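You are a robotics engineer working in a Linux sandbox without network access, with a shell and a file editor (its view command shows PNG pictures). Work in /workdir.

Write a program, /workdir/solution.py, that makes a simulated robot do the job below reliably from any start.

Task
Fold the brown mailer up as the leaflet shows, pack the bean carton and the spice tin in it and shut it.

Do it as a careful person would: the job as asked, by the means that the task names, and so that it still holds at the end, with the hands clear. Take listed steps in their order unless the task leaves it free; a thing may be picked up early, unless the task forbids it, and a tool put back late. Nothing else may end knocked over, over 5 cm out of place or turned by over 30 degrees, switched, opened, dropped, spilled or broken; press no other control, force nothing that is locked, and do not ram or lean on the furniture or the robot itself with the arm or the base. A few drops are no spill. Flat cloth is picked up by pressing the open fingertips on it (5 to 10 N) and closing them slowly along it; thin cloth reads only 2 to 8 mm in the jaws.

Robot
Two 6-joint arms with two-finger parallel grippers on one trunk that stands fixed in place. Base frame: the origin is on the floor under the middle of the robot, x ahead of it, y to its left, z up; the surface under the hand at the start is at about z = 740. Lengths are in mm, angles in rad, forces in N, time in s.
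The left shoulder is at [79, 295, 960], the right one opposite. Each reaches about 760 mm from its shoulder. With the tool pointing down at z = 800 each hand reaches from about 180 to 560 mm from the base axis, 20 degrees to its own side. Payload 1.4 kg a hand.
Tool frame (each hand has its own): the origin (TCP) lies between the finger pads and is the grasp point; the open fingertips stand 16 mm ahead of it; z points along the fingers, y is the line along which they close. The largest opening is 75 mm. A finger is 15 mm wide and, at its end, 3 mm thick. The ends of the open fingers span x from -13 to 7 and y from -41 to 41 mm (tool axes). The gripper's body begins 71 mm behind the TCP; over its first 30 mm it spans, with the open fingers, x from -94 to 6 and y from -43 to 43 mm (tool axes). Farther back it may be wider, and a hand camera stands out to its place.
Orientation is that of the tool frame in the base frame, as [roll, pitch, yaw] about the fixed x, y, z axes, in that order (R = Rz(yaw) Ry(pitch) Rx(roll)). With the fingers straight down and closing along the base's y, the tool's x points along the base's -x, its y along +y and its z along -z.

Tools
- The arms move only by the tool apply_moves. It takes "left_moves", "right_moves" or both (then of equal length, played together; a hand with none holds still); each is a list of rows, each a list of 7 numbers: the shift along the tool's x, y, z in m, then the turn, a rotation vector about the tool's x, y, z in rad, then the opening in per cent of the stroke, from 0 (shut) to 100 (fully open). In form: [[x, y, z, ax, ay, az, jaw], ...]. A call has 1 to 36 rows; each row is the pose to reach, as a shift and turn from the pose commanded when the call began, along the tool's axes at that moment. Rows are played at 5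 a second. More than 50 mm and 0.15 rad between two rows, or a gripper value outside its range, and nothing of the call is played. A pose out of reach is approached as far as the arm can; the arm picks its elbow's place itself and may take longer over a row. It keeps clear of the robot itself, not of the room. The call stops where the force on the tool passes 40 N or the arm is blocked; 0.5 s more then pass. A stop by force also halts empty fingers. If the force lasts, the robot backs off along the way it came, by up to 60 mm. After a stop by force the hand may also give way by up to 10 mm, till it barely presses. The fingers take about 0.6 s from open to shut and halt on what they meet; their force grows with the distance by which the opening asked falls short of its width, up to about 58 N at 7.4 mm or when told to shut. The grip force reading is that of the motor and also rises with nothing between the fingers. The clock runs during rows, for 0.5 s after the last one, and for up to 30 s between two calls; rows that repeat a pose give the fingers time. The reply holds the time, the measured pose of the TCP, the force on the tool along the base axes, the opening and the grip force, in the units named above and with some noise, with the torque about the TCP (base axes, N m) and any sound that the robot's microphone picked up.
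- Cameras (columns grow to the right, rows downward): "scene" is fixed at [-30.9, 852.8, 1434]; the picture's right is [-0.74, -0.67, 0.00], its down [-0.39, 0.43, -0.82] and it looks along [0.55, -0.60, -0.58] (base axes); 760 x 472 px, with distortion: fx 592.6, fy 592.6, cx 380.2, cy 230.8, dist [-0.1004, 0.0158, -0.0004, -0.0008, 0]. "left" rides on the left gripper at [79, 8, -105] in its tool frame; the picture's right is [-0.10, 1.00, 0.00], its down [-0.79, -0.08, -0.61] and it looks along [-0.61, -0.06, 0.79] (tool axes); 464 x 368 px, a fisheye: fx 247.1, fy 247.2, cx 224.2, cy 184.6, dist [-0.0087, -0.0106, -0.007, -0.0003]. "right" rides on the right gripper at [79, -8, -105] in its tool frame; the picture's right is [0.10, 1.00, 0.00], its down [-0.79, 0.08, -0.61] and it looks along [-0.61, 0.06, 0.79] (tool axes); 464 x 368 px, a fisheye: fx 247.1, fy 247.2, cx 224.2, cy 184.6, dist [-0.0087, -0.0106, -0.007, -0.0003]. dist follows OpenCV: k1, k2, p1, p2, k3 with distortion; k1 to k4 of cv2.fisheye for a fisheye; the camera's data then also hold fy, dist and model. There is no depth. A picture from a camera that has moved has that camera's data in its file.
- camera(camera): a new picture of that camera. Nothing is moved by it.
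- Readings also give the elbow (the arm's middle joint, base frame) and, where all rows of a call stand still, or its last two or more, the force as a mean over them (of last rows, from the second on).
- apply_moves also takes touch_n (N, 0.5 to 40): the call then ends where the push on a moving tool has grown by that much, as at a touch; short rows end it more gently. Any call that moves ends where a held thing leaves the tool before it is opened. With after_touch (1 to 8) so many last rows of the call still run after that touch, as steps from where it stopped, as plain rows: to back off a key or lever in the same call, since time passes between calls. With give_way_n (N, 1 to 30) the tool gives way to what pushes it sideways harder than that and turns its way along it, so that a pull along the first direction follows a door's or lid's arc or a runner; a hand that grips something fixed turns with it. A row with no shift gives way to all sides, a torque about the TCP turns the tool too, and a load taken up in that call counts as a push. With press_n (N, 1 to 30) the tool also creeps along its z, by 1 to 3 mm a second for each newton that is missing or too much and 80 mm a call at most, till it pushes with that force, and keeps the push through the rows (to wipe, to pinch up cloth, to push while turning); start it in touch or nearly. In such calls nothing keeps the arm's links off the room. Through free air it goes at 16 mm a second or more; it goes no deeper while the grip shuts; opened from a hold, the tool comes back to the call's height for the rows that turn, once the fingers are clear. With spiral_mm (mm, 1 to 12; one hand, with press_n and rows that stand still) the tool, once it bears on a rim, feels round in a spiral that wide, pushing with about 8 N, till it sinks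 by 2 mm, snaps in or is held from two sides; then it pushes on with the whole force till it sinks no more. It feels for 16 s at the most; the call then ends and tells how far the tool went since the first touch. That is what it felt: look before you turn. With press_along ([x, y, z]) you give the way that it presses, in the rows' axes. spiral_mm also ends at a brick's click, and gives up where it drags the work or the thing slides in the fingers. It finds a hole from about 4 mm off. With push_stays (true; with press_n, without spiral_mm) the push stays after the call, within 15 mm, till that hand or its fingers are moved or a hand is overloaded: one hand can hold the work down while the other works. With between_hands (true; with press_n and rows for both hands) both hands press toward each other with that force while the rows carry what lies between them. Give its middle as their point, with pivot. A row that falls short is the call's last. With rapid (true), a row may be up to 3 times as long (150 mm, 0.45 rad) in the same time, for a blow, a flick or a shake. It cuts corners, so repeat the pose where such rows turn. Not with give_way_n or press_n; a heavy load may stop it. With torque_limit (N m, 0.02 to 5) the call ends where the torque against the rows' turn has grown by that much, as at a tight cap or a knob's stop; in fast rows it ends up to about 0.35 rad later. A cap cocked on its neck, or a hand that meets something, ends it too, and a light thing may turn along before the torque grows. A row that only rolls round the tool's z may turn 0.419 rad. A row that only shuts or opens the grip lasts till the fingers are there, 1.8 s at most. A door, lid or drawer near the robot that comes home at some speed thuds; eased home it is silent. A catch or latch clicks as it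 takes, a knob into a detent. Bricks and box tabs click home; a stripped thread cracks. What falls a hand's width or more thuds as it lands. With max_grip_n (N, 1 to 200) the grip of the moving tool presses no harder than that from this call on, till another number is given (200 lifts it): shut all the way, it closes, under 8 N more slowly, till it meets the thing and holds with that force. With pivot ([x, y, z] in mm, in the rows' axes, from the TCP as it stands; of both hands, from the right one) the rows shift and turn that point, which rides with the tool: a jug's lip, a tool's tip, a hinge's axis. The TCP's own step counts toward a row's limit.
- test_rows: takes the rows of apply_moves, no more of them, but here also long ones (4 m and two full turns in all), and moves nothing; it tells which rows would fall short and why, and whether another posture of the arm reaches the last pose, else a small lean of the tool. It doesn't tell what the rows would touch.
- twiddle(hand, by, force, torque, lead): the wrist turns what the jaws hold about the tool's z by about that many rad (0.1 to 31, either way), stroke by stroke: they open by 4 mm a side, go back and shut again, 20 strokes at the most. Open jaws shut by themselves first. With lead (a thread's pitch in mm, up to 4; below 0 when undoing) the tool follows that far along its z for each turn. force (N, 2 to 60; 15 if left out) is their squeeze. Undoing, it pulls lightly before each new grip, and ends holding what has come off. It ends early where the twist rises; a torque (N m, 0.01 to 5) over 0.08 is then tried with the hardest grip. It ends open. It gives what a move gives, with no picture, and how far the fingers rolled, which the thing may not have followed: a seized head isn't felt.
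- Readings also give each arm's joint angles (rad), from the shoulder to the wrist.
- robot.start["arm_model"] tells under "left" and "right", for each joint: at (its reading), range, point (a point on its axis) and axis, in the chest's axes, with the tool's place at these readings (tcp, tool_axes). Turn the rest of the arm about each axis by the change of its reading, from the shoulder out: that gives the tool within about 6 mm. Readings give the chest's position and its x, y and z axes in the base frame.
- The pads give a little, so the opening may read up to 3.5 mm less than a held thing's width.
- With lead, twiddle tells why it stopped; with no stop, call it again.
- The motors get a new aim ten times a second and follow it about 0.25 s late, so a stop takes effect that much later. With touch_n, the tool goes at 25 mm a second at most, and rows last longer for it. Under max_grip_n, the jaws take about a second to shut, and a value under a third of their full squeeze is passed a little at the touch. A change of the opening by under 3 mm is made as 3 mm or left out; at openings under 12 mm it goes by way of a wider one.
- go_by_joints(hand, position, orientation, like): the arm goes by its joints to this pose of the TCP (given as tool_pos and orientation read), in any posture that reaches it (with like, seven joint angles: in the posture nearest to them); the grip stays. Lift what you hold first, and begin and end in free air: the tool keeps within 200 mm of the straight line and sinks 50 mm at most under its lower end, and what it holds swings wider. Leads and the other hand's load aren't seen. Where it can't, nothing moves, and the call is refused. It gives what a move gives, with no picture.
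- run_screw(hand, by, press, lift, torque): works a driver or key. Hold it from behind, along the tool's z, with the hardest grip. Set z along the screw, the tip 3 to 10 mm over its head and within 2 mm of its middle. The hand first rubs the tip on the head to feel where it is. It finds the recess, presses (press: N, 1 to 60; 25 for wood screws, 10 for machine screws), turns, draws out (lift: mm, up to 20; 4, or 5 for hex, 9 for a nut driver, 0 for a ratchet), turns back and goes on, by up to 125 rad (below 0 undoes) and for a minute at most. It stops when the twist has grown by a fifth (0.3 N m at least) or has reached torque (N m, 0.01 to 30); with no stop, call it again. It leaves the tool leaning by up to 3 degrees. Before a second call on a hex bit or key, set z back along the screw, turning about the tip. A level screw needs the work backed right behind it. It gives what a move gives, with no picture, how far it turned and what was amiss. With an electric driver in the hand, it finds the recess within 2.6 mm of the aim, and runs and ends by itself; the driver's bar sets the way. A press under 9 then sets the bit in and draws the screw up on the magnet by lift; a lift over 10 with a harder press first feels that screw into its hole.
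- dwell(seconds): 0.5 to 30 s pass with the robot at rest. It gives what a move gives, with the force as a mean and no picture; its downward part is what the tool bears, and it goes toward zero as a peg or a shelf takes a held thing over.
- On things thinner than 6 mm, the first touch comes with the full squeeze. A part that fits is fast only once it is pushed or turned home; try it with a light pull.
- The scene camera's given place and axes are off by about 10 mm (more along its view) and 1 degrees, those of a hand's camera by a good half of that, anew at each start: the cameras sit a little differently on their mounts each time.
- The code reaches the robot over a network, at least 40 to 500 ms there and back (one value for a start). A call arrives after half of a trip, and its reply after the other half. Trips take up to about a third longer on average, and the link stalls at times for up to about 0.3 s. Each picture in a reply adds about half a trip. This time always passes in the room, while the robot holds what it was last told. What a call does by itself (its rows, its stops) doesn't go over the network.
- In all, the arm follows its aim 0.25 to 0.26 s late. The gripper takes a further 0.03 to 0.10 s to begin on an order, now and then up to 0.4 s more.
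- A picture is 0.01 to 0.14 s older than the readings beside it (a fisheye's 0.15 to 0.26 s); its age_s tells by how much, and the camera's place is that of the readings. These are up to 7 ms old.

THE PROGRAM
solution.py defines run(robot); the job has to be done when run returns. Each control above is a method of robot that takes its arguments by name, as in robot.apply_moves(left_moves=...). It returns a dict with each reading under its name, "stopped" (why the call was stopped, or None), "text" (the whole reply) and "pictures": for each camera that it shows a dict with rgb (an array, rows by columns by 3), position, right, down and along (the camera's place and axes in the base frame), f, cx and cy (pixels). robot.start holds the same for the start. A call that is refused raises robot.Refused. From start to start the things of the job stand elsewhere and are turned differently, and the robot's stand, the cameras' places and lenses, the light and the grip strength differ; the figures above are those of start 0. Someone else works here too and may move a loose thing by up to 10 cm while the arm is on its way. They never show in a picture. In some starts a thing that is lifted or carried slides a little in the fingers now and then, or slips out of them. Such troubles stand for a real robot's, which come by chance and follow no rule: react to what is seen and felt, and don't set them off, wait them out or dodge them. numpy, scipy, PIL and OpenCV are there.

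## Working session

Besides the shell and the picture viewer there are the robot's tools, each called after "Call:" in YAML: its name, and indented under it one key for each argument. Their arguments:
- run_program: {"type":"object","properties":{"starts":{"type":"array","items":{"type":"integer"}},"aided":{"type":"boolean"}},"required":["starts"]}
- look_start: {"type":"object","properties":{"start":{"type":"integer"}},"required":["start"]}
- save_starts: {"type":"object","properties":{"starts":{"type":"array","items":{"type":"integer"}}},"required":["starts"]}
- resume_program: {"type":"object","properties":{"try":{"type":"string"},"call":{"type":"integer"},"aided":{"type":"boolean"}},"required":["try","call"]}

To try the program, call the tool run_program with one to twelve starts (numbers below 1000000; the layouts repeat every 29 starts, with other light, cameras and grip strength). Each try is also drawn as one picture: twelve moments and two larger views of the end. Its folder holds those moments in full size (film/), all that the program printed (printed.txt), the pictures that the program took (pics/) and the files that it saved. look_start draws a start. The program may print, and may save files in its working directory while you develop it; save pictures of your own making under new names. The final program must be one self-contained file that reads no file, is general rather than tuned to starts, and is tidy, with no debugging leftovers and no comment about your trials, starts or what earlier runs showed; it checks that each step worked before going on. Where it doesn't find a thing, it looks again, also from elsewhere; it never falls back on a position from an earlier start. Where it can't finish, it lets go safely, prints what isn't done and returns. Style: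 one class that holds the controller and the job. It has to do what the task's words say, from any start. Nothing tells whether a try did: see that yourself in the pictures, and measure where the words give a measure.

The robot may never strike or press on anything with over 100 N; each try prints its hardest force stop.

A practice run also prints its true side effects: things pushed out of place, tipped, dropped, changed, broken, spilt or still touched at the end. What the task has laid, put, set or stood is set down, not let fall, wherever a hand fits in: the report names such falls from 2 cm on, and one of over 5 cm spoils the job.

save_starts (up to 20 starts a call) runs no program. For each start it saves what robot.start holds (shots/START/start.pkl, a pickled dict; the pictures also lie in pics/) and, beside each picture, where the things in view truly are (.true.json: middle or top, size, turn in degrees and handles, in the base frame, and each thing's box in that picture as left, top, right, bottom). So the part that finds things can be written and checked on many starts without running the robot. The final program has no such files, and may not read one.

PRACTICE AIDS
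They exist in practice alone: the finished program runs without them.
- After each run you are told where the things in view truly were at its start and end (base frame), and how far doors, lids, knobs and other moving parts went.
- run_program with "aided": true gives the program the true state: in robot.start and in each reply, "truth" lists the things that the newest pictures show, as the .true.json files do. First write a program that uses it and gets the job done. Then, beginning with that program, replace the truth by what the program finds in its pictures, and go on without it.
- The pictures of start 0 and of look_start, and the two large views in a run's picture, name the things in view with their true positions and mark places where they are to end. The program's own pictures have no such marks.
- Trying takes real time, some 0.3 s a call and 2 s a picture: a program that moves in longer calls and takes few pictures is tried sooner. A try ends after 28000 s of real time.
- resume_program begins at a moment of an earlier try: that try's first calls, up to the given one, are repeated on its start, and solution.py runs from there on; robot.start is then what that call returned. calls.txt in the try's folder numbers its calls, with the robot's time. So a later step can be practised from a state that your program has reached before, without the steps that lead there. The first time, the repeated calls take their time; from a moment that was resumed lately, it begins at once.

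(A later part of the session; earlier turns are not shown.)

```bash
cd /workdir; ls; wc -l src/*; diff -r src tmp/src_161 | head -300
```

```text
build.sh
dev
mk.sh
pics
runs
shots
sol.py
solution.py
src
start0
tl.sh
tmp
tr.sh
   185 src/00_head.py
   118 src/10_model.py
   380 src/20_sight.py
   110 src/25_track.py
   302 src/30_motion.py
   144 src/40_look.py
    91 src/45_plan.py
   224 src/50_job.py
   317 src/60_close.py
   241 src/70_steps.py
  2112 total
diff -r src/20_sight.py tmp/src_161/20_sight.py
238,242c238,239
< def fit_blocks(item, views, area, shares):
<     """Places on this area of the plan where the views show a body of the item's size and colour.
< 
<     The colour is looked for at the shares of its height. With each place goes a merit, up to 2.
<     """
---
> def find_block(item, views, area):
>     """Where on this area of the plan the views show a body of the item's size and colour, or None."""
246c243
<     evidence = np.min([plan_evidence(views, item.colour, share * item.size[2]) for share in shares], 0)
---
>     evidence = np.where(area, plan_evidence(views, item.colour, item.size[2] / 2), -1)
248c245
<     for place, score in best_poses(plan_scores(np.where(area, evidence, -1), [footprint(item)])):
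---
>     for place, score in best_poses(plan_scores(evidence, [footprint(item)])):
250,265c247,248
<         if min(score, agreed) > .33:
<             yield nudged(place, *change), score + agreed
< 
< 
< def find_block(item, views, area):
<     """Where on this area of the plan the item lies flat, going by its colour, or None."""
<     return next((place for place, merit in fit_blocks(item, views, area, [.5]) if merit > .85), None)
< 
< 
< def find_on_edge(item, views, area):
<     """The place and the size of the item as it stands on a side or an end, or None."""
<     length, width, height = item.size
<     fits = [(merit, place, size) for size in ((length, height, width), (width, height, length))
<             for place, merit in fit_blocks(item._replace(size=size, corner=.5), views, area, (.15, .5, .85))
<             if merit > 1]
<     return max(fits, key=lambda fit: fit[0])[1:] if fits else None
---
>         if min(score, agreed) > .33 and score + agreed > .85:
>             return nudged(place, *change)
diff -r src/60_close.py tmp/src_161/60_close.py
22,23c22,23
<         area, seen = self.area & (covered(doubted, [footprint(item)]) == 0), []
<         for hand, spots in product((item.hand, HANDS[item.hand == 'left']), SEARCH):
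---
>         area = self.area & (covered(doubted, [footprint(item)]) == 0)
>         for spots, hand in product(SEARCH, (item.hand, HANDS[item.hand == 'left'])):
28,33d27
<                 seen = seen[-3:] + views
<             if self.places[item] is None and spots is SEARCH[-1]:
<                 standing = find_on_edge(item, seen, self.top)
<                 if standing:
<                     self.tip_over(hand, *standing)
<                     raise Snag(f'the {item.name} had fallen on edge')
36,53d29
< 
<     def free_top(self, margin):
<         """How far each cell of the plan is from the table's edges, and beyond the margin from the box."""
<         around = grown(covered([self.box], [PANELS['floor'][3]]), margin)
<         return np.minimum(depth_in(around == 0) - depth_in(around), self.table + 10)
< 
<     def tip_over(self, hand, place, size):
<         """Push an item that stands on edge over toward free room; the fingertips rise as its face does."""
<         def room(frame):
<             return least(self.free_top(5), apply(frame, [(0, -45, 0), (0, size[2] + 20, 0)]))
< 
<         frame = max(place, nudged(place, 0, 0, 180), key=room)
<         track = np.linspace((0, -40, size[2] - 23), (0, size[2] / 2, size[2]), 6)
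<         ways = self.leaning(hand, apply(frame, track))
<         if ways:
<             self.jump(hand, shifted(ways[0], 60 * UP))
<             self.play({hand: ways}, step=6, hold=2)
<             self.let_up(hand, 60)
diff -r src/70_steps.py tmp/src_161/70_steps.py
110c110,111
<             self.park(item, self.free_top(110))
---
>             around = grown(covered([self.box], [PANELS['floor'][3]]), 110)
>             self.park(item, np.minimum(depth_in(around == 0) - depth_in(around), self.table + 10))
```

```bash
cd /workdir; cp tmp/solution_161.py solution.py; cat src/00_head.py; cat src/20_sight.py
```

```text
"""Folds a roll-end mailer up from its flat blank, packs a carton and a tin in it and shuts it.

Lengths are in mm, forces in N, angles in degrees (joint angles in rad). The mailer's own frame
lies on the table under the middle of its floor, y toward the lid and x toward its right side.
"""
import re
from collections import Counter, namedtuple
from contextlib import suppress
from copy import deepcopy
from functools import partial
from itertools import permutations, product
from types import SimpleNamespace

import cv2
import numpy as np
from numpy.lib.stride_tricks import sliding_window_view
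from numpy.linalg import inv, norm
from scipy.linalg import block_diag
from scipy.ndimage import map_coordinates
from scipy.sparse.csgraph import shortest_path
from scipy.spatial import KDTree
from scipy.spatial.distance import cdist
from scipy.spatial.transform import Rotation

HANDS = ('left', 'right')
SIDES = (1, -1)
TABLE = 740.0
UP = np.array([0.0, 0.0, 1.0])
TIP = np.array([5.0, 0.0, 16.0])                    # the fingertips' middle in the tool frame
STROKE = 75.0
JOINTS = [0, 1, 3, 4, 5, 6]                         # the readings that belong to real joints
STIFFNESS = np.array([300, 330, 330, 16, 16, 9.0])  # N m per rad
FRICTION = np.radians([.07, .3, .17, .8, .8, .7])   # how far a joint trails its command
SAG = np.radians([0, 0, 0, .45, 0, -.15])
WRIST = np.array([[88, 0, -122, 18], [-45, 0, -235, 48], [-112, 0, -175, 33], [-44, 0, -80, 50]])
TRUNK = 178                                         # the balls of WRIST stay ahead of this x
LEVERS = np.array([400, 350, 300, 200, 170, 110.0])  # how far a rad of each joint moves the hand
LINK_BALLS = np.array([(1.5, 50), (1.75, 53), (2, 66), (2.25, 58), (2.5, 50), (2.75, 52), (3, 47),
                       (4, 52), (5, 35)])           # place along the chain of joints, radius
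HAND_BALLS = np.array([(-44, 0, -130, 32), (-68, 18, -86, 33), (-20, 18, -86, 33), (45, 0, -120, 16),
                       (84, 0, -120, 20), (-24, 10, -42, 28), (-6, 4, -10, 15), (3, 1, 10, 6.0)])
DETOURS = ((0, 40, 0), (0, 110, 0), (0, 200, 0), (50, 0, 0), (120, 0, 0), (120, 80, 0), (0, 0, 70),
           (0, 60, 150), (0, 160, 150))             # back along the fingers, up, outward
SHORTFALL = r'(left|right) hand out of reach.*?row (\d+).*?short by ([\d.]+) mm and ([\d.]+) rad'

Way = namedtuple('Way', 'axes tip force gap')


class Snag(Exception):
    """A step has not worked."""


def vec(*values):
    return np.array(values, float)


def unit(v):
    return np.asarray(v, float) / norm(v)


def cos_sin(degrees):
    return np.cos(np.radians(degrees)), np.sin(np.radians(degrees))


def wrap(degrees):
    return (degrees + 180) % 360 - 180


def spin(vector):
    return cv2.Rodrigues(np.asarray(vector, float))[0]


def unspin(axes):
    return Rotation.from_matrix(axes).as_rotvec()


def rx(degrees):
    return spin([np.radians(degrees), 0, 0])


def ry(degrees):
    return spin([0, np.radians(degrees), 0])


def rz(degrees):
    return spin([0, 0, np.radians(degrees)])


def pose(axes=np.eye(3), origin=(0, 0, 0)):
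    matrix = np.eye(4)
    matrix[:3, :3], matrix[:3, 3] = axes, origin
    return matrix


def flat_pose(x, y, yaw):
    return pose(rz(yaw), (x, y, TABLE))


def yaw_of(frame):
    return np.degrees(np.arctan2(frame[1, 0], frame[0, 0]))


def twist(six):
    return pose(spin(six[3:]), six[:3])


def untwist(frame):
    return np.r_[frame[:3, 3], unspin(frame[:3, :3])]


def hinged(point, axis, degrees):
    axes = spin(np.radians(degrees) * np.asarray(axis, float))
    return pose(axes, point - axes @ point)


def apply(frame, points):
    return np.asarray(points, float) @ frame[:3, :3].T + frame[:3, 3]


def aim(azimuth, tilt):
    """Tool axes whose fingers lean by tilt from straight down toward the azimuth."""
    return rz(azimuth) @ ry(-tilt) @ np.diag([-1.0, 1, -1])


def shifted(way, step):
    return way._replace(tip=way.tip + step)


def blend(a, b, share):
    """The way that lies this share of the way from a to b."""
    return Way(a.axes @ spin(share * unspin(a.axes.T @ b.axes)),
               *(u + share * (v - u) for u, v in zip(a[1:], b[1:])))


def chain(arm, q):
    """The tool's pose at these joint angles, and the joints' axes and places."""
    frame, axes, points = np.eye(4), [], []
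    for axis, point, angle in zip(arm.axes, arm.points, q - arm.zero):
        axes.append(frame[:3, :3] @ axis)
        points.append(apply(frame, point))
        frame = frame @ hinged(point, axis, np.degrees(angle))
    return frame @ arm.tool, np.array(axes), np.array(points)


def forward(arm, q):
    return chain(arm, q)[0]


def jacobian(frame, axes, points):
    return np.r_[np.cross(axes, frame[:3, 3] - points).T, axes.T]


def way_at(arm, q):
    frame = forward(arm, q)
    return Way(frame[:3, :3], apply(frame, TIP) + arm.shift, np.zeros(3), None)


def balls(arm, q, gap):
    """Middles and radii of balls that cover the arm, from the shoulder out to the fingertips."""
    frame, _, points = chain(arm, q)
    links = np.transpose([np.interp(LINK_BALLS[:, 0], range(6), values) for values in points.T])
    half = HAND_BALLS + np.outer(HAND_BALLS[:, 2] > -50, (0, gap / 2, 0, 0))
    hand = np.r_[half, half * (1, -1, 1, 1)]
    return np.r_[links, apply(frame, hand[:, :3])] + arm.shift, np.r_[LINK_BALLS[:, 1], hand[:, 3]]


def inverse(arm, way, q=None):
    """Joint angles that put the fingertips at the way, if need be a little turned, or None."""
    origin = way.tip - way.axes @ TIP
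    if q is None:
        bearing = np.arctan2(*(origin - arm.points[0])[1::-1])
        q = vec(bearing * arm.axes[0, 2], .7, 1.4, 1, 1.57, 0)
    low, high = arm.limits.T + arm.bias + [[.04], [-.04]]
    for count in range(70):
        frame, axes, points = chain(arm, q)
        weight = np.repeat([1, 200 if count < 40 else 25], 3)
        error = np.r_[way.tip - apply(frame, TIP), unspin(way.axes @ frame[:3, :3].T)]
        if norm(weight * error) < .05:
            return q
        slopes = jacobian(frame @ pose(origin=TIP), axes, points) * weight[:, None]
        urge = slopes.T @ (weight * error)
        free = ((q > low) | (urge > 0)) & ((q < high) | (urge < 0))
        step = np.linalg.solve((slopes * free).T @ (slopes * free) + 25 * np.eye(6), urge * free)
        q = np.clip(q + step * .4 / max(.4, np.abs(step).max()), low, high)
    return q if norm(error[:3]) < 1.5 and norm(error[3:]) < .15 else None
def solid(points):
    return np.c_[points, np.zeros(len(points))][:, :3]


def hull(points):
    return cv2.convexHull(np.float32(points[:, :2]))[:, 0]


def sampled(corners, step=4.0):
    """Points along a closed outline."""
    corners = solid(corners)
    sides = []
    for a, b in zip(corners, np.roll(corners, -1, 0)):
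        count = int(np.ceil(norm(b - a) / step))
        sides.append(a + np.outer(np.arange(count) + .5, b - a) / count)
    return np.concatenate(sides)


def shape_of(outlines, thickness=0, step=4.0):
    """Faces for the edge search: points along their outlines, and the face that owns each."""
    rims = [sampled(outline, step) for outline in outlines]
    owners = np.repeat(np.arange(len(rims)), [len(rim) for rim in rims])
    return Shape(np.concatenate(rims), owners, thickness)


def filled(outlines, step):
    """Points along the outlines and all over their faces, and the face that owns each."""
    faces = []
    for outline in outlines:
        grid = product(*map(np.arange, outline.min(0) + step / 2, outline.max(0), (step, step)))
        inner = [point for point in grid if cv2.pointPolygonTest(np.float32(outline), point, False) > 0]
        faces.append(np.r_[sampled(outline, step), solid(np.reshape(inner, (-1, 2)))])
    return Shape(np.concatenate(faces), np.repeat(np.arange(len(faces)), list(map(len, faces))), 0)


def footprint(item):
    """The item's outline from above, with its corners cut off."""
    x, y, cut = item.size[0] / 2, item.size[1] / 2, item.corner
    half = [(x - cut, -y), (x, cut - y), (x, y - cut), (x - cut, y)]
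    return np.array(half + mirrored(half))


def block(item):
    corners, height = footprint(item), item.size[2]
    sides = [[(*a, 0), (*b, 0), (*b, height), (*a, height)]
             for a, b in zip(corners, np.roll(corners, 1, 0))]
    return shape_of([[(*corner, height) for corner in corners], *sides], step=2.5)


def finger_outline(side):
    """A finger of the open hand as its camera sees it."""
    inner = [(-42.6, 0, -40), (-22.2, 0, -10), (-15.4, 0, 0), (-11, 0, 5), (-3.5, 0, 12),
             (5, 0, 16.3)]
    outer = [(5, 2, 16.3), (6.5, 2.95, 14.5), (6.5, 4.8, 5), (6.5, 7.3, -10), (6.5, 10.9, -20),
             (6.5, 23.4, -50), (6.5, 24.85, -56)]
    return (np.array(inner + outer) + [0, STROKE / 2, 0]) * [1, side, 1]


Shape = namedtuple('Shape', 'points owners thickness')
Match = namedtuple('Match', 'shape normals targets tried')
BLANK = [outline for *_, outline in PANELS.values()]
MAILER = shape_of(BLANK, 3)
FACES = filled(BLANK, 13)
FINGERS = shape_of([finger_outline(1), finger_outline(-1)], step=2)
WOBBLE = vec(.6, .6, .6, .002, .002, .002)      # how far one picture's camera may be off
MOUNT_SPREAD = vec(5, 5, 5, .008, .008, .008)
ARM_SPREAD = np.r_[np.radians([.6, .7, .7, 3.5, 1.5, 2.5]), 2.5, 2.5, 2.5, MOUNT_SPREAD, 2.5, 1.5, 1.5, .004]
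HOME = np.radians([-6, 6, 99, 76, 90, -6])      # a posture in which the readings are nearly true
SURVEY = ((310, 330, 960, 0, 0), (400, 330, 1010, 0, 20), (420, 110, 1000, -10, 20),
          (330, 100, 930, -20, -5), (400, 60, 844, -90, 0), (300, 20, 834, 0, 10),
          (420, 100, 854, 20, -15), (350, 30, 864, -70, -5), (300, 250, 900, 60, 0))
SEARCH = (SURVEY[:2] + SURVEY[-1:], ((390, 470, 900, 20, 0), (280, 490, 900, 50, -5), (440, 300, 900, 0, 0)))


def project(lens, points):
    """Pixels of points that are given in the frame of a fisheye camera."""
    radius = np.hypot(points[..., 0], points[..., 1]) + 1e-9
    angle = np.arctan2(radius, points[..., 2])
    focus, column, row, *bends = lens
    bend = np.polyval([*bends[::-1], 1], np.minimum(angle, 1.2) ** 2)
    return points[..., :2] * (focus * angle * bend / radius)[..., None] + [column, row]


def lookup(image, pixels, outside=np.nan):
    return map_coordinates(image, [pixels[..., 1], pixels[..., 0]], order=1, cval=outside)


def ramp(values, low, high):
    return np.clip((values - low) / (high - low), 0, 1)


def placed(shape, frames):
    frames = np.asarray(frames)[np.minimum(shape.owners, len(frames) - 1)]
    return np.einsum('nij,nj->ni', frames[:, :3, :3], shape.points) + frames[:, :3, 3]


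def painted(size, outlines):
    mask = np.zeros(size, np.uint8)
    for outline in outlines:
        cv2.fillPoly(mask, [np.int32(outline * 16)], 1, shift=4)
    return mask


def split(shape, values):
    return np.split(values, np.flatnonzero(np.diff(shape.owners)) + 1)


def hand_mask(size, lens, mount, gap):
    """The pixels that the camera's own hand hides."""
    finger = np.array([(7, 0, 17), (7, 4, 17), (-4, 0, 13), (-16, 0, 0), (-46, 0, -40),
                       (-94, 0, -57), (7, 26, -56), (7, 0, -56)]) + [0, gap / 2, 0]
    body = np.array([(x, y, z) for x in (7, -94) for y in (-55, 55) for z in (-56, -200)])
    hulls = []
    for corners in (finger, finger * [1, -1, 1], body):
        shares = np.linspace(0, .5, 4)[:, None, None, None]
        points = (shares * corners + (1 - shares) * corners[:, None]).reshape(-1, 3)
        hulls.append(hull(project(lens, apply(inv(mount), points))))
    return cv2.dilate(painted(size, hulls), np.ones((7, 7))) > 0


def tones(rgb):
    """How warm, how red and how light each pixel is."""
    red, green, blue = cv2.split(np.log(cv2.GaussianBlur(np.float32(rgb), (0, 0), .7) + 4))
    return np.array([red - blue, red - green, (red + green + blue) / 3])


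def likeness(view, colour):
    """How much each pixel looks like the colour, from 0 to 1; not a number where it is hidden."""
    warm, red, light = view.tones
    share = {'brown': ramp(warm, .03, .39) * ramp(red, .5, .35), 'red': ramp(red, .15, .6),
             'cream': ramp(warm, .03, .22) * ramp(red, .15, .1) + ramp(warm, -.05, -.3),
             'blue': ramp(warm, -.05, -.3)}[colour]
    dark = (light < np.percentile(light, 80) - .8) & (share < .5)
    return np.where(view.hidden | (light < 2.8) | dark, np.nan, share)


def match_edges(image, shape, lens, frames, window):
    """Find the shape's silhouette in the image, within the window of where the frames put it."""
    points = placed(shape, frames)
    pixels = project(lens, points)
    outlines = split(shape, pixels)
    normals = []
    for outline in outlines:
        out = (np.roll(outline, -1, 0) - np.roll(outline, 1, 0))[:, ::-1] * [1, -1]
        normals.append(out / (norm(out, axis=1)[:, None] + 1e-9) * np.sign((out * outline).sum()))
    normals = np.concatenate(normals)
    steps = np.eye(4, 3, -1)[3] * shape.thickness / 2
    shift = ((project(lens, placed(shape._replace(points=shape.points + steps), frames)) - pixels)
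             * normals).sum(1)
    pixels = pixels + np.abs(shift)[:, None] * normals
    mask = np.float32(painted(image.shape, outlines))
    clear = lookup(mask, pixels[:, None] + normals[:, None] * vec(2, 3.5, 5)[:, None], 1).max(1) < .3
    offsets = np.arange(-window - 2.5, window + 2.6, .5)
    profile = lookup(image, pixels[clear, None] + normals[clear, None] * offsets[:, None])
    fall = sliding_window_view(profile, 11, 1) @ vec(1, 1, 1, 1, 1, 0, -1, -1, -1, -1, -1) / 5
    tried = np.isfinite(fall[:, 2 * window]).sum()
    fall, offsets = np.nan_to_num(fall, nan=-1), offsets[5:-5]
    best = np.clip((fall * (1 - .3 * np.abs(offsets) / window)).argmax(1), 1, len(offsets) - 2)
    before, peak, after = (fall[np.arange(len(best)), best + step] for step in (-1, 0, 1))
    found = (peak > .35) & (np.minimum(before, after) > 0) & (peak > np.maximum(before, after) - .02)
    curve = np.maximum(2 * peak - before - after, 1e-6)
    offset = offsets[best] + np.clip(.25 * (after - before) / curve, -.5, .5)
    kept = np.flatnonzero(clear)[found]
    edges = Shape(shape.points[kept] + np.sign(shift[kept])[:, None] * steps, shape.owners[kept], 0)
    return Match(edges, normals[kept], (pixels * normals).sum(1)[kept] + offset[found], tried)


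def misfit(match, lens, frames):
    return (project(lens, placed(match.shape, frames)) * match.normals).sum(1) - match.targets


def fit_edges(sights, arrange, spreads, windows):
    """The corrections with which shapes best meet their edges in the images.

    A sight is an image and a shape. From corrections of about the size of the spreads, arrange
    gives each sight's lens and its frames in the camera. Also gives the share of edges that agree.
    """
    def setups(scaled):
        return [(lens, twist(wobble * WOBBLE) @ np.asarray(frames)) for (lens, frames), wobble in
                zip(arrange(scaled[:count] * spreads), scaled[count:].reshape(-1, 6))]

    def misfits(scaled):
        return np.concatenate([misfit(match, *setup) for match, setup in zip(matches, setups(scaled))])

    count = len(spreads)
    scaled = np.zeros(count + 6 * len(sights))
    nudges = block_diag(np.eye(count), np.tile(np.eye(6), len(sights))) / 100
    for window in windows:
        matches = [match_edges(*sight, *setup, window) for sight, setup in zip(sights, setups(scaled))]
        errors = misfits(scaled)
        slopes = np.array([misfits(scaled + nudge) - errors for nudge in nudges]).T * 100
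        ends = np.cumsum([len(match.targets) for match in matches])[:-1]
        slopes = np.c_[slopes[:, :count], block_diag(*np.split(slopes[:, count:], ends))]
        step, scatter = np.zeros(len(scaled)), max(.5, window / 5)
        for width in (3, 2, 1, 1):
            left = errors + slopes @ step
            weighted = slopes.T / (4 * scatter ** 2 * (1 + (left / width / scatter) ** 2))
            step = -np.linalg.solve(weighted @ slopes + np.eye(len(step)), weighted @ errors + scaled)
        scaled = scaled + step
    return scaled[:count] * spreads, (np.abs(left) < 1).sum() / max(40, sum(m.tried for m in matches))


PLAN = np.stack(np.meshgrid(np.arange(120, 900, 4.0), np.arange(-680, 640, 4.0), indexing='ij'), -1)


def from_above(view, image, height=0):
    """The image drawn onto the plan of the table."""
    points = np.dstack([PLAN, np.full(PLAN.shape[:2], TABLE + height)])
    return lookup(image, project(view.lens, apply(inv(view.camera), points)))


def plan_evidence(views, colour, height=0):
    """From 1 where the plan has the colour to -1 where it has not."""
    seen = np.array([from_above(view, likeness(view, colour), height) for view in views])
    return (np.nansum(2 * ramp(seen, .4, .8) - 1, 0) - .05) / (np.isfinite(seen).sum(0) + .1)


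def plan_scores(evidence, outlines):
    """How well the outlines cover the evidence, up to 1, at each cell and every 5 degrees of turn."""
    half = int(np.abs(np.concatenate(outlines)).max() / 3.4) + 5
    scores = []
    for yaw in range(0, 360, 5):
        turned = [(outline @ rz(yaw)[:2, :2].T / 4 + half)[:, ::-1] for outline in outlines]
        inside = painted((2 * half + 1,) * 2, turned)
        ring = grown(inside, 16) - grown(inside, 4)
        kernel = (inside / inside.sum() - ring / ring.sum()) / 2
        scores.append(cv2.filter2D(np.float32(evidence), -1, kernel, borderType=cv2.BORDER_REPLICATE))
    return np.array(scores)


def best_poses(scores):
    """The three poses apart from each other that score best, and their scores."""
    best, yaws = scores.max(0), 5 * scores.argmax(0)
    peaks = sorted(zip(*np.nonzero(best == cv2.dilate(best, np.ones((25, 25))))), key=best.__getitem__)
    return [(flat_pose(*PLAN[peak], yaws[peak]), best[peak]) for peak in peaks[:-4:-1]]


def fit_blocks(item, views, area, shares):
    """Places on this area of the plan where the views show a body of the item's size and colour.

    The colour is looked for at the shares of its height. With each place goes a merit, up to 2.
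    """
    def arrange(change):
        return [(view.lens, [inv(view.camera) @ nudged(place, *change)]) for view in views]

    evidence = np.min([plan_evidence(views, item.colour, share * item.size[2]) for share in shares], 0)
    sights = [(likeness(view, item.colour), block(item)) for view in views]
    for place, score in best_poses(plan_scores(np.where(area, evidence, -1), [footprint(item)])):
        change, agreed = fit_edges(sights, arrange, vec(10, 10, 10), (12, 8, 4, 3))
        if min(score, agreed) > .33:
            yield nudged(place, *change), score + agreed


def find_block(item, views, area):
    """Where on this area of the plan the item lies flat, going by its colour, or None."""
    return next((place for place, merit in fit_blocks(item, views, area, [.5]) if merit > .85), None)


def find_on_edge(item, views, area):
    """The place and the size of the item as it stands on a side or an end, or None."""
    length, width, height = item.size
    fits = [(merit, place, size) for size in ((length, height, width), (width, height, length))
            for place, merit in fit_blocks(item._replace(size=size, corner=.5), views, area, (.15, .5, .85))
            if merit > 1]
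    return max(fits, key=lambda fit: fit[0])[1:] if fits else None


def shading(view):
    """A picture in which the carton's print stands out: warm is high, blue or dark is low."""
    warm, _, light = view.tones
    darker = cv2.morphologyEx(np.float32(light), cv2.MORPH_BLACKHAT, np.ones((27, 27)))
    return np.where(view.hidden | (light < 2.8), np.nan, np.clip(warm - darker, -.6, .6))


def print_patterns(points):
    """Weights and unit shades at points of the carton's top: for all of it, and for its small print."""
    shades = np.zeros(points.shape[:-1])
    for x, y, width, height, shade in PRINT:
        inside = ramp(vec(width, height) / 2 - np.abs(points - (x, y)), -1.5, 1.5).prod(-1)
        shades += inside * (shade - shades)
    for window in ((np.abs(points) < (67, 39)).all(-1), (np.abs(points - (10, 0)) < (40, 24)).all(-1)):
        yield window / window.sum(), (shades - shades[window].mean()) / shades[window].std()


def correlations(shades, patterns, weigh):
    return [weigh(shades, weights * pattern)
            / np.sqrt(weigh(shades ** 2, weights) - weigh(shades, weights) ** 2 + .0005)
            for weights, pattern in patterns]


def find_print(views, area):
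    """Where on this area of the plan the views show the carton's print, however faint, or None."""
    def shades_at(points):
        seen = np.array([lookup(image, project(view.lens, apply(inv(view.camera), points)))
                         for view, image in zip(views, images)])
        return np.nansum(seen, 0) / (np.isfinite(seen).sum(0) + .01)

    def agreement(change):
        return correlations(shades_at(apply(nudged(place, *change), fine)), patterns, np.dot)

    images, top = list(map(shading, views)), CARTON.size[2]
    plan = np.float32(shades_at(np.dstack([PLAN, np.full(area.shape, TABLE + top)])))
    scores = [np.min(correlations(plan, print_patterns((PLAN[:41, :41] - PLAN[20, 20]) @ rz(yaw)[:2, :2]),
                                  lambda image, kernel: cv2.filter2D(image, -1, kernel)), 0)
              for yaw in range(0, 360, 5)]
    fine = np.array(list(product(range(-62, 63, 2), range(-34, 35, 2), [top])))
    patterns = list(print_patterns(fine[:, :2]))
    for place, _ in best_poses(np.where(area, scores, -1)):
        change = climb(lambda change: sum(agreement(change)), np.zeros(3), np.eye(3), (2, 2, 1, 1, .5))
        if min(agreement(change)) > .64:
            return nudged(place, *change)


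def cells(points):
    return (np.asarray(points)[..., :2] - PLAN[0, 0])[..., ::-1] / 4


def covered(frames, outlines):
    """The cells of the plan that the outlines cover in any of the frames."""
    return painted(PLAN.shape[:2], [cells(apply(frame, solid(outline)))
                                    for frame in frames for outline in outlines])


def depth_in(mask):
    """How far each cell of the plan lies inside the mask."""
    return 4 * cv2.distanceTransform(np.uint8(mask > 0), cv2.DIST_L2, 5)


def grown(mask, margin):
    return np.uint8(depth_in(mask == 0) <= margin)


def least(field, points):
    """The lowest value that a field over the plan has at the points."""
    return map_coordinates(field, cells(points).T[::-1], order=1, mode='nearest').min()


def bare_table(views, blank):
    """The cells of the plan that show the plain top on which the blank lies, and its near edge."""
    grain = []
    for view in views:
        light = np.float32(view.tones[2])
        fine = np.abs(light - cv2.GaussianBlur(light, (0, 0), 2.5))
        grain.append(from_above(view, np.where(view.hidden, np.nan, fine)))
    grain = np.ma.median(np.ma.masked_invalid(grain), 0).filled(1)
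    ahead = PLAN[..., 0]
    edge = ahead[(np.median(grain, 1) > .024) & (ahead[:, 0] < 360)].max(initial=ahead.min())
    plain = (cv2.medianBlur(np.uint8(grain < .03), 5) | grown(blank, 18)) & (ahead > edge)
    labels = cv2.connectedComponents(grown(depth_in(plain) > 32, 32))[1]
    return labels == np.bincount(labels[blank > 0]).argmax(), edge


def nudged(frame, x, y, yaw):
    return pose(rz(yaw) @ frame[:3, :3], frame[:3, 3] + (x, y, 0))


def finger_sight(views):
    light = np.median([view.tones[2] for view in views], 0)
    return -2 * np.exp(light - np.percentile(light, 80)), FINGERS


def table_tone(views):
    """The warmth and redness of the grey table in these views."""
    warm, red, light = (np.array([from_above(view, np.where(view.hidden, np.nan, view.tones[index]))
                                  for view in views]) for index in range(3))
    table = light > np.nanmedian(light)
    return vec(np.percentile(warm[table], 40), np.percentile(red[table], 40), 0)


def corrected(arm, change):
    """The arm with corrections to its joints' zeros, its place, its camera's mount and its lens."""
    bias, offset, mount, lens = np.split(change, [6, 9, 15])
    offset = offset + (forward(arm, HOME + arm.bias) - forward(arm, HOME + arm.bias + bias))[:3, 3]
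    return SimpleNamespace(**{**vars(arm), 'bias': arm.bias + bias, 'offset': arm.offset + offset,
                              'shift': arm.offset + offset, 'mount': twist(mount) @ arm.mount,
                              'lens': arm.lens + np.r_[lens, 0, 0, 0]})


def camera_at(arm, q):
    return pose(origin=arm.offset) @ forward(arm, q + arm.bias) @ arm.mount
```

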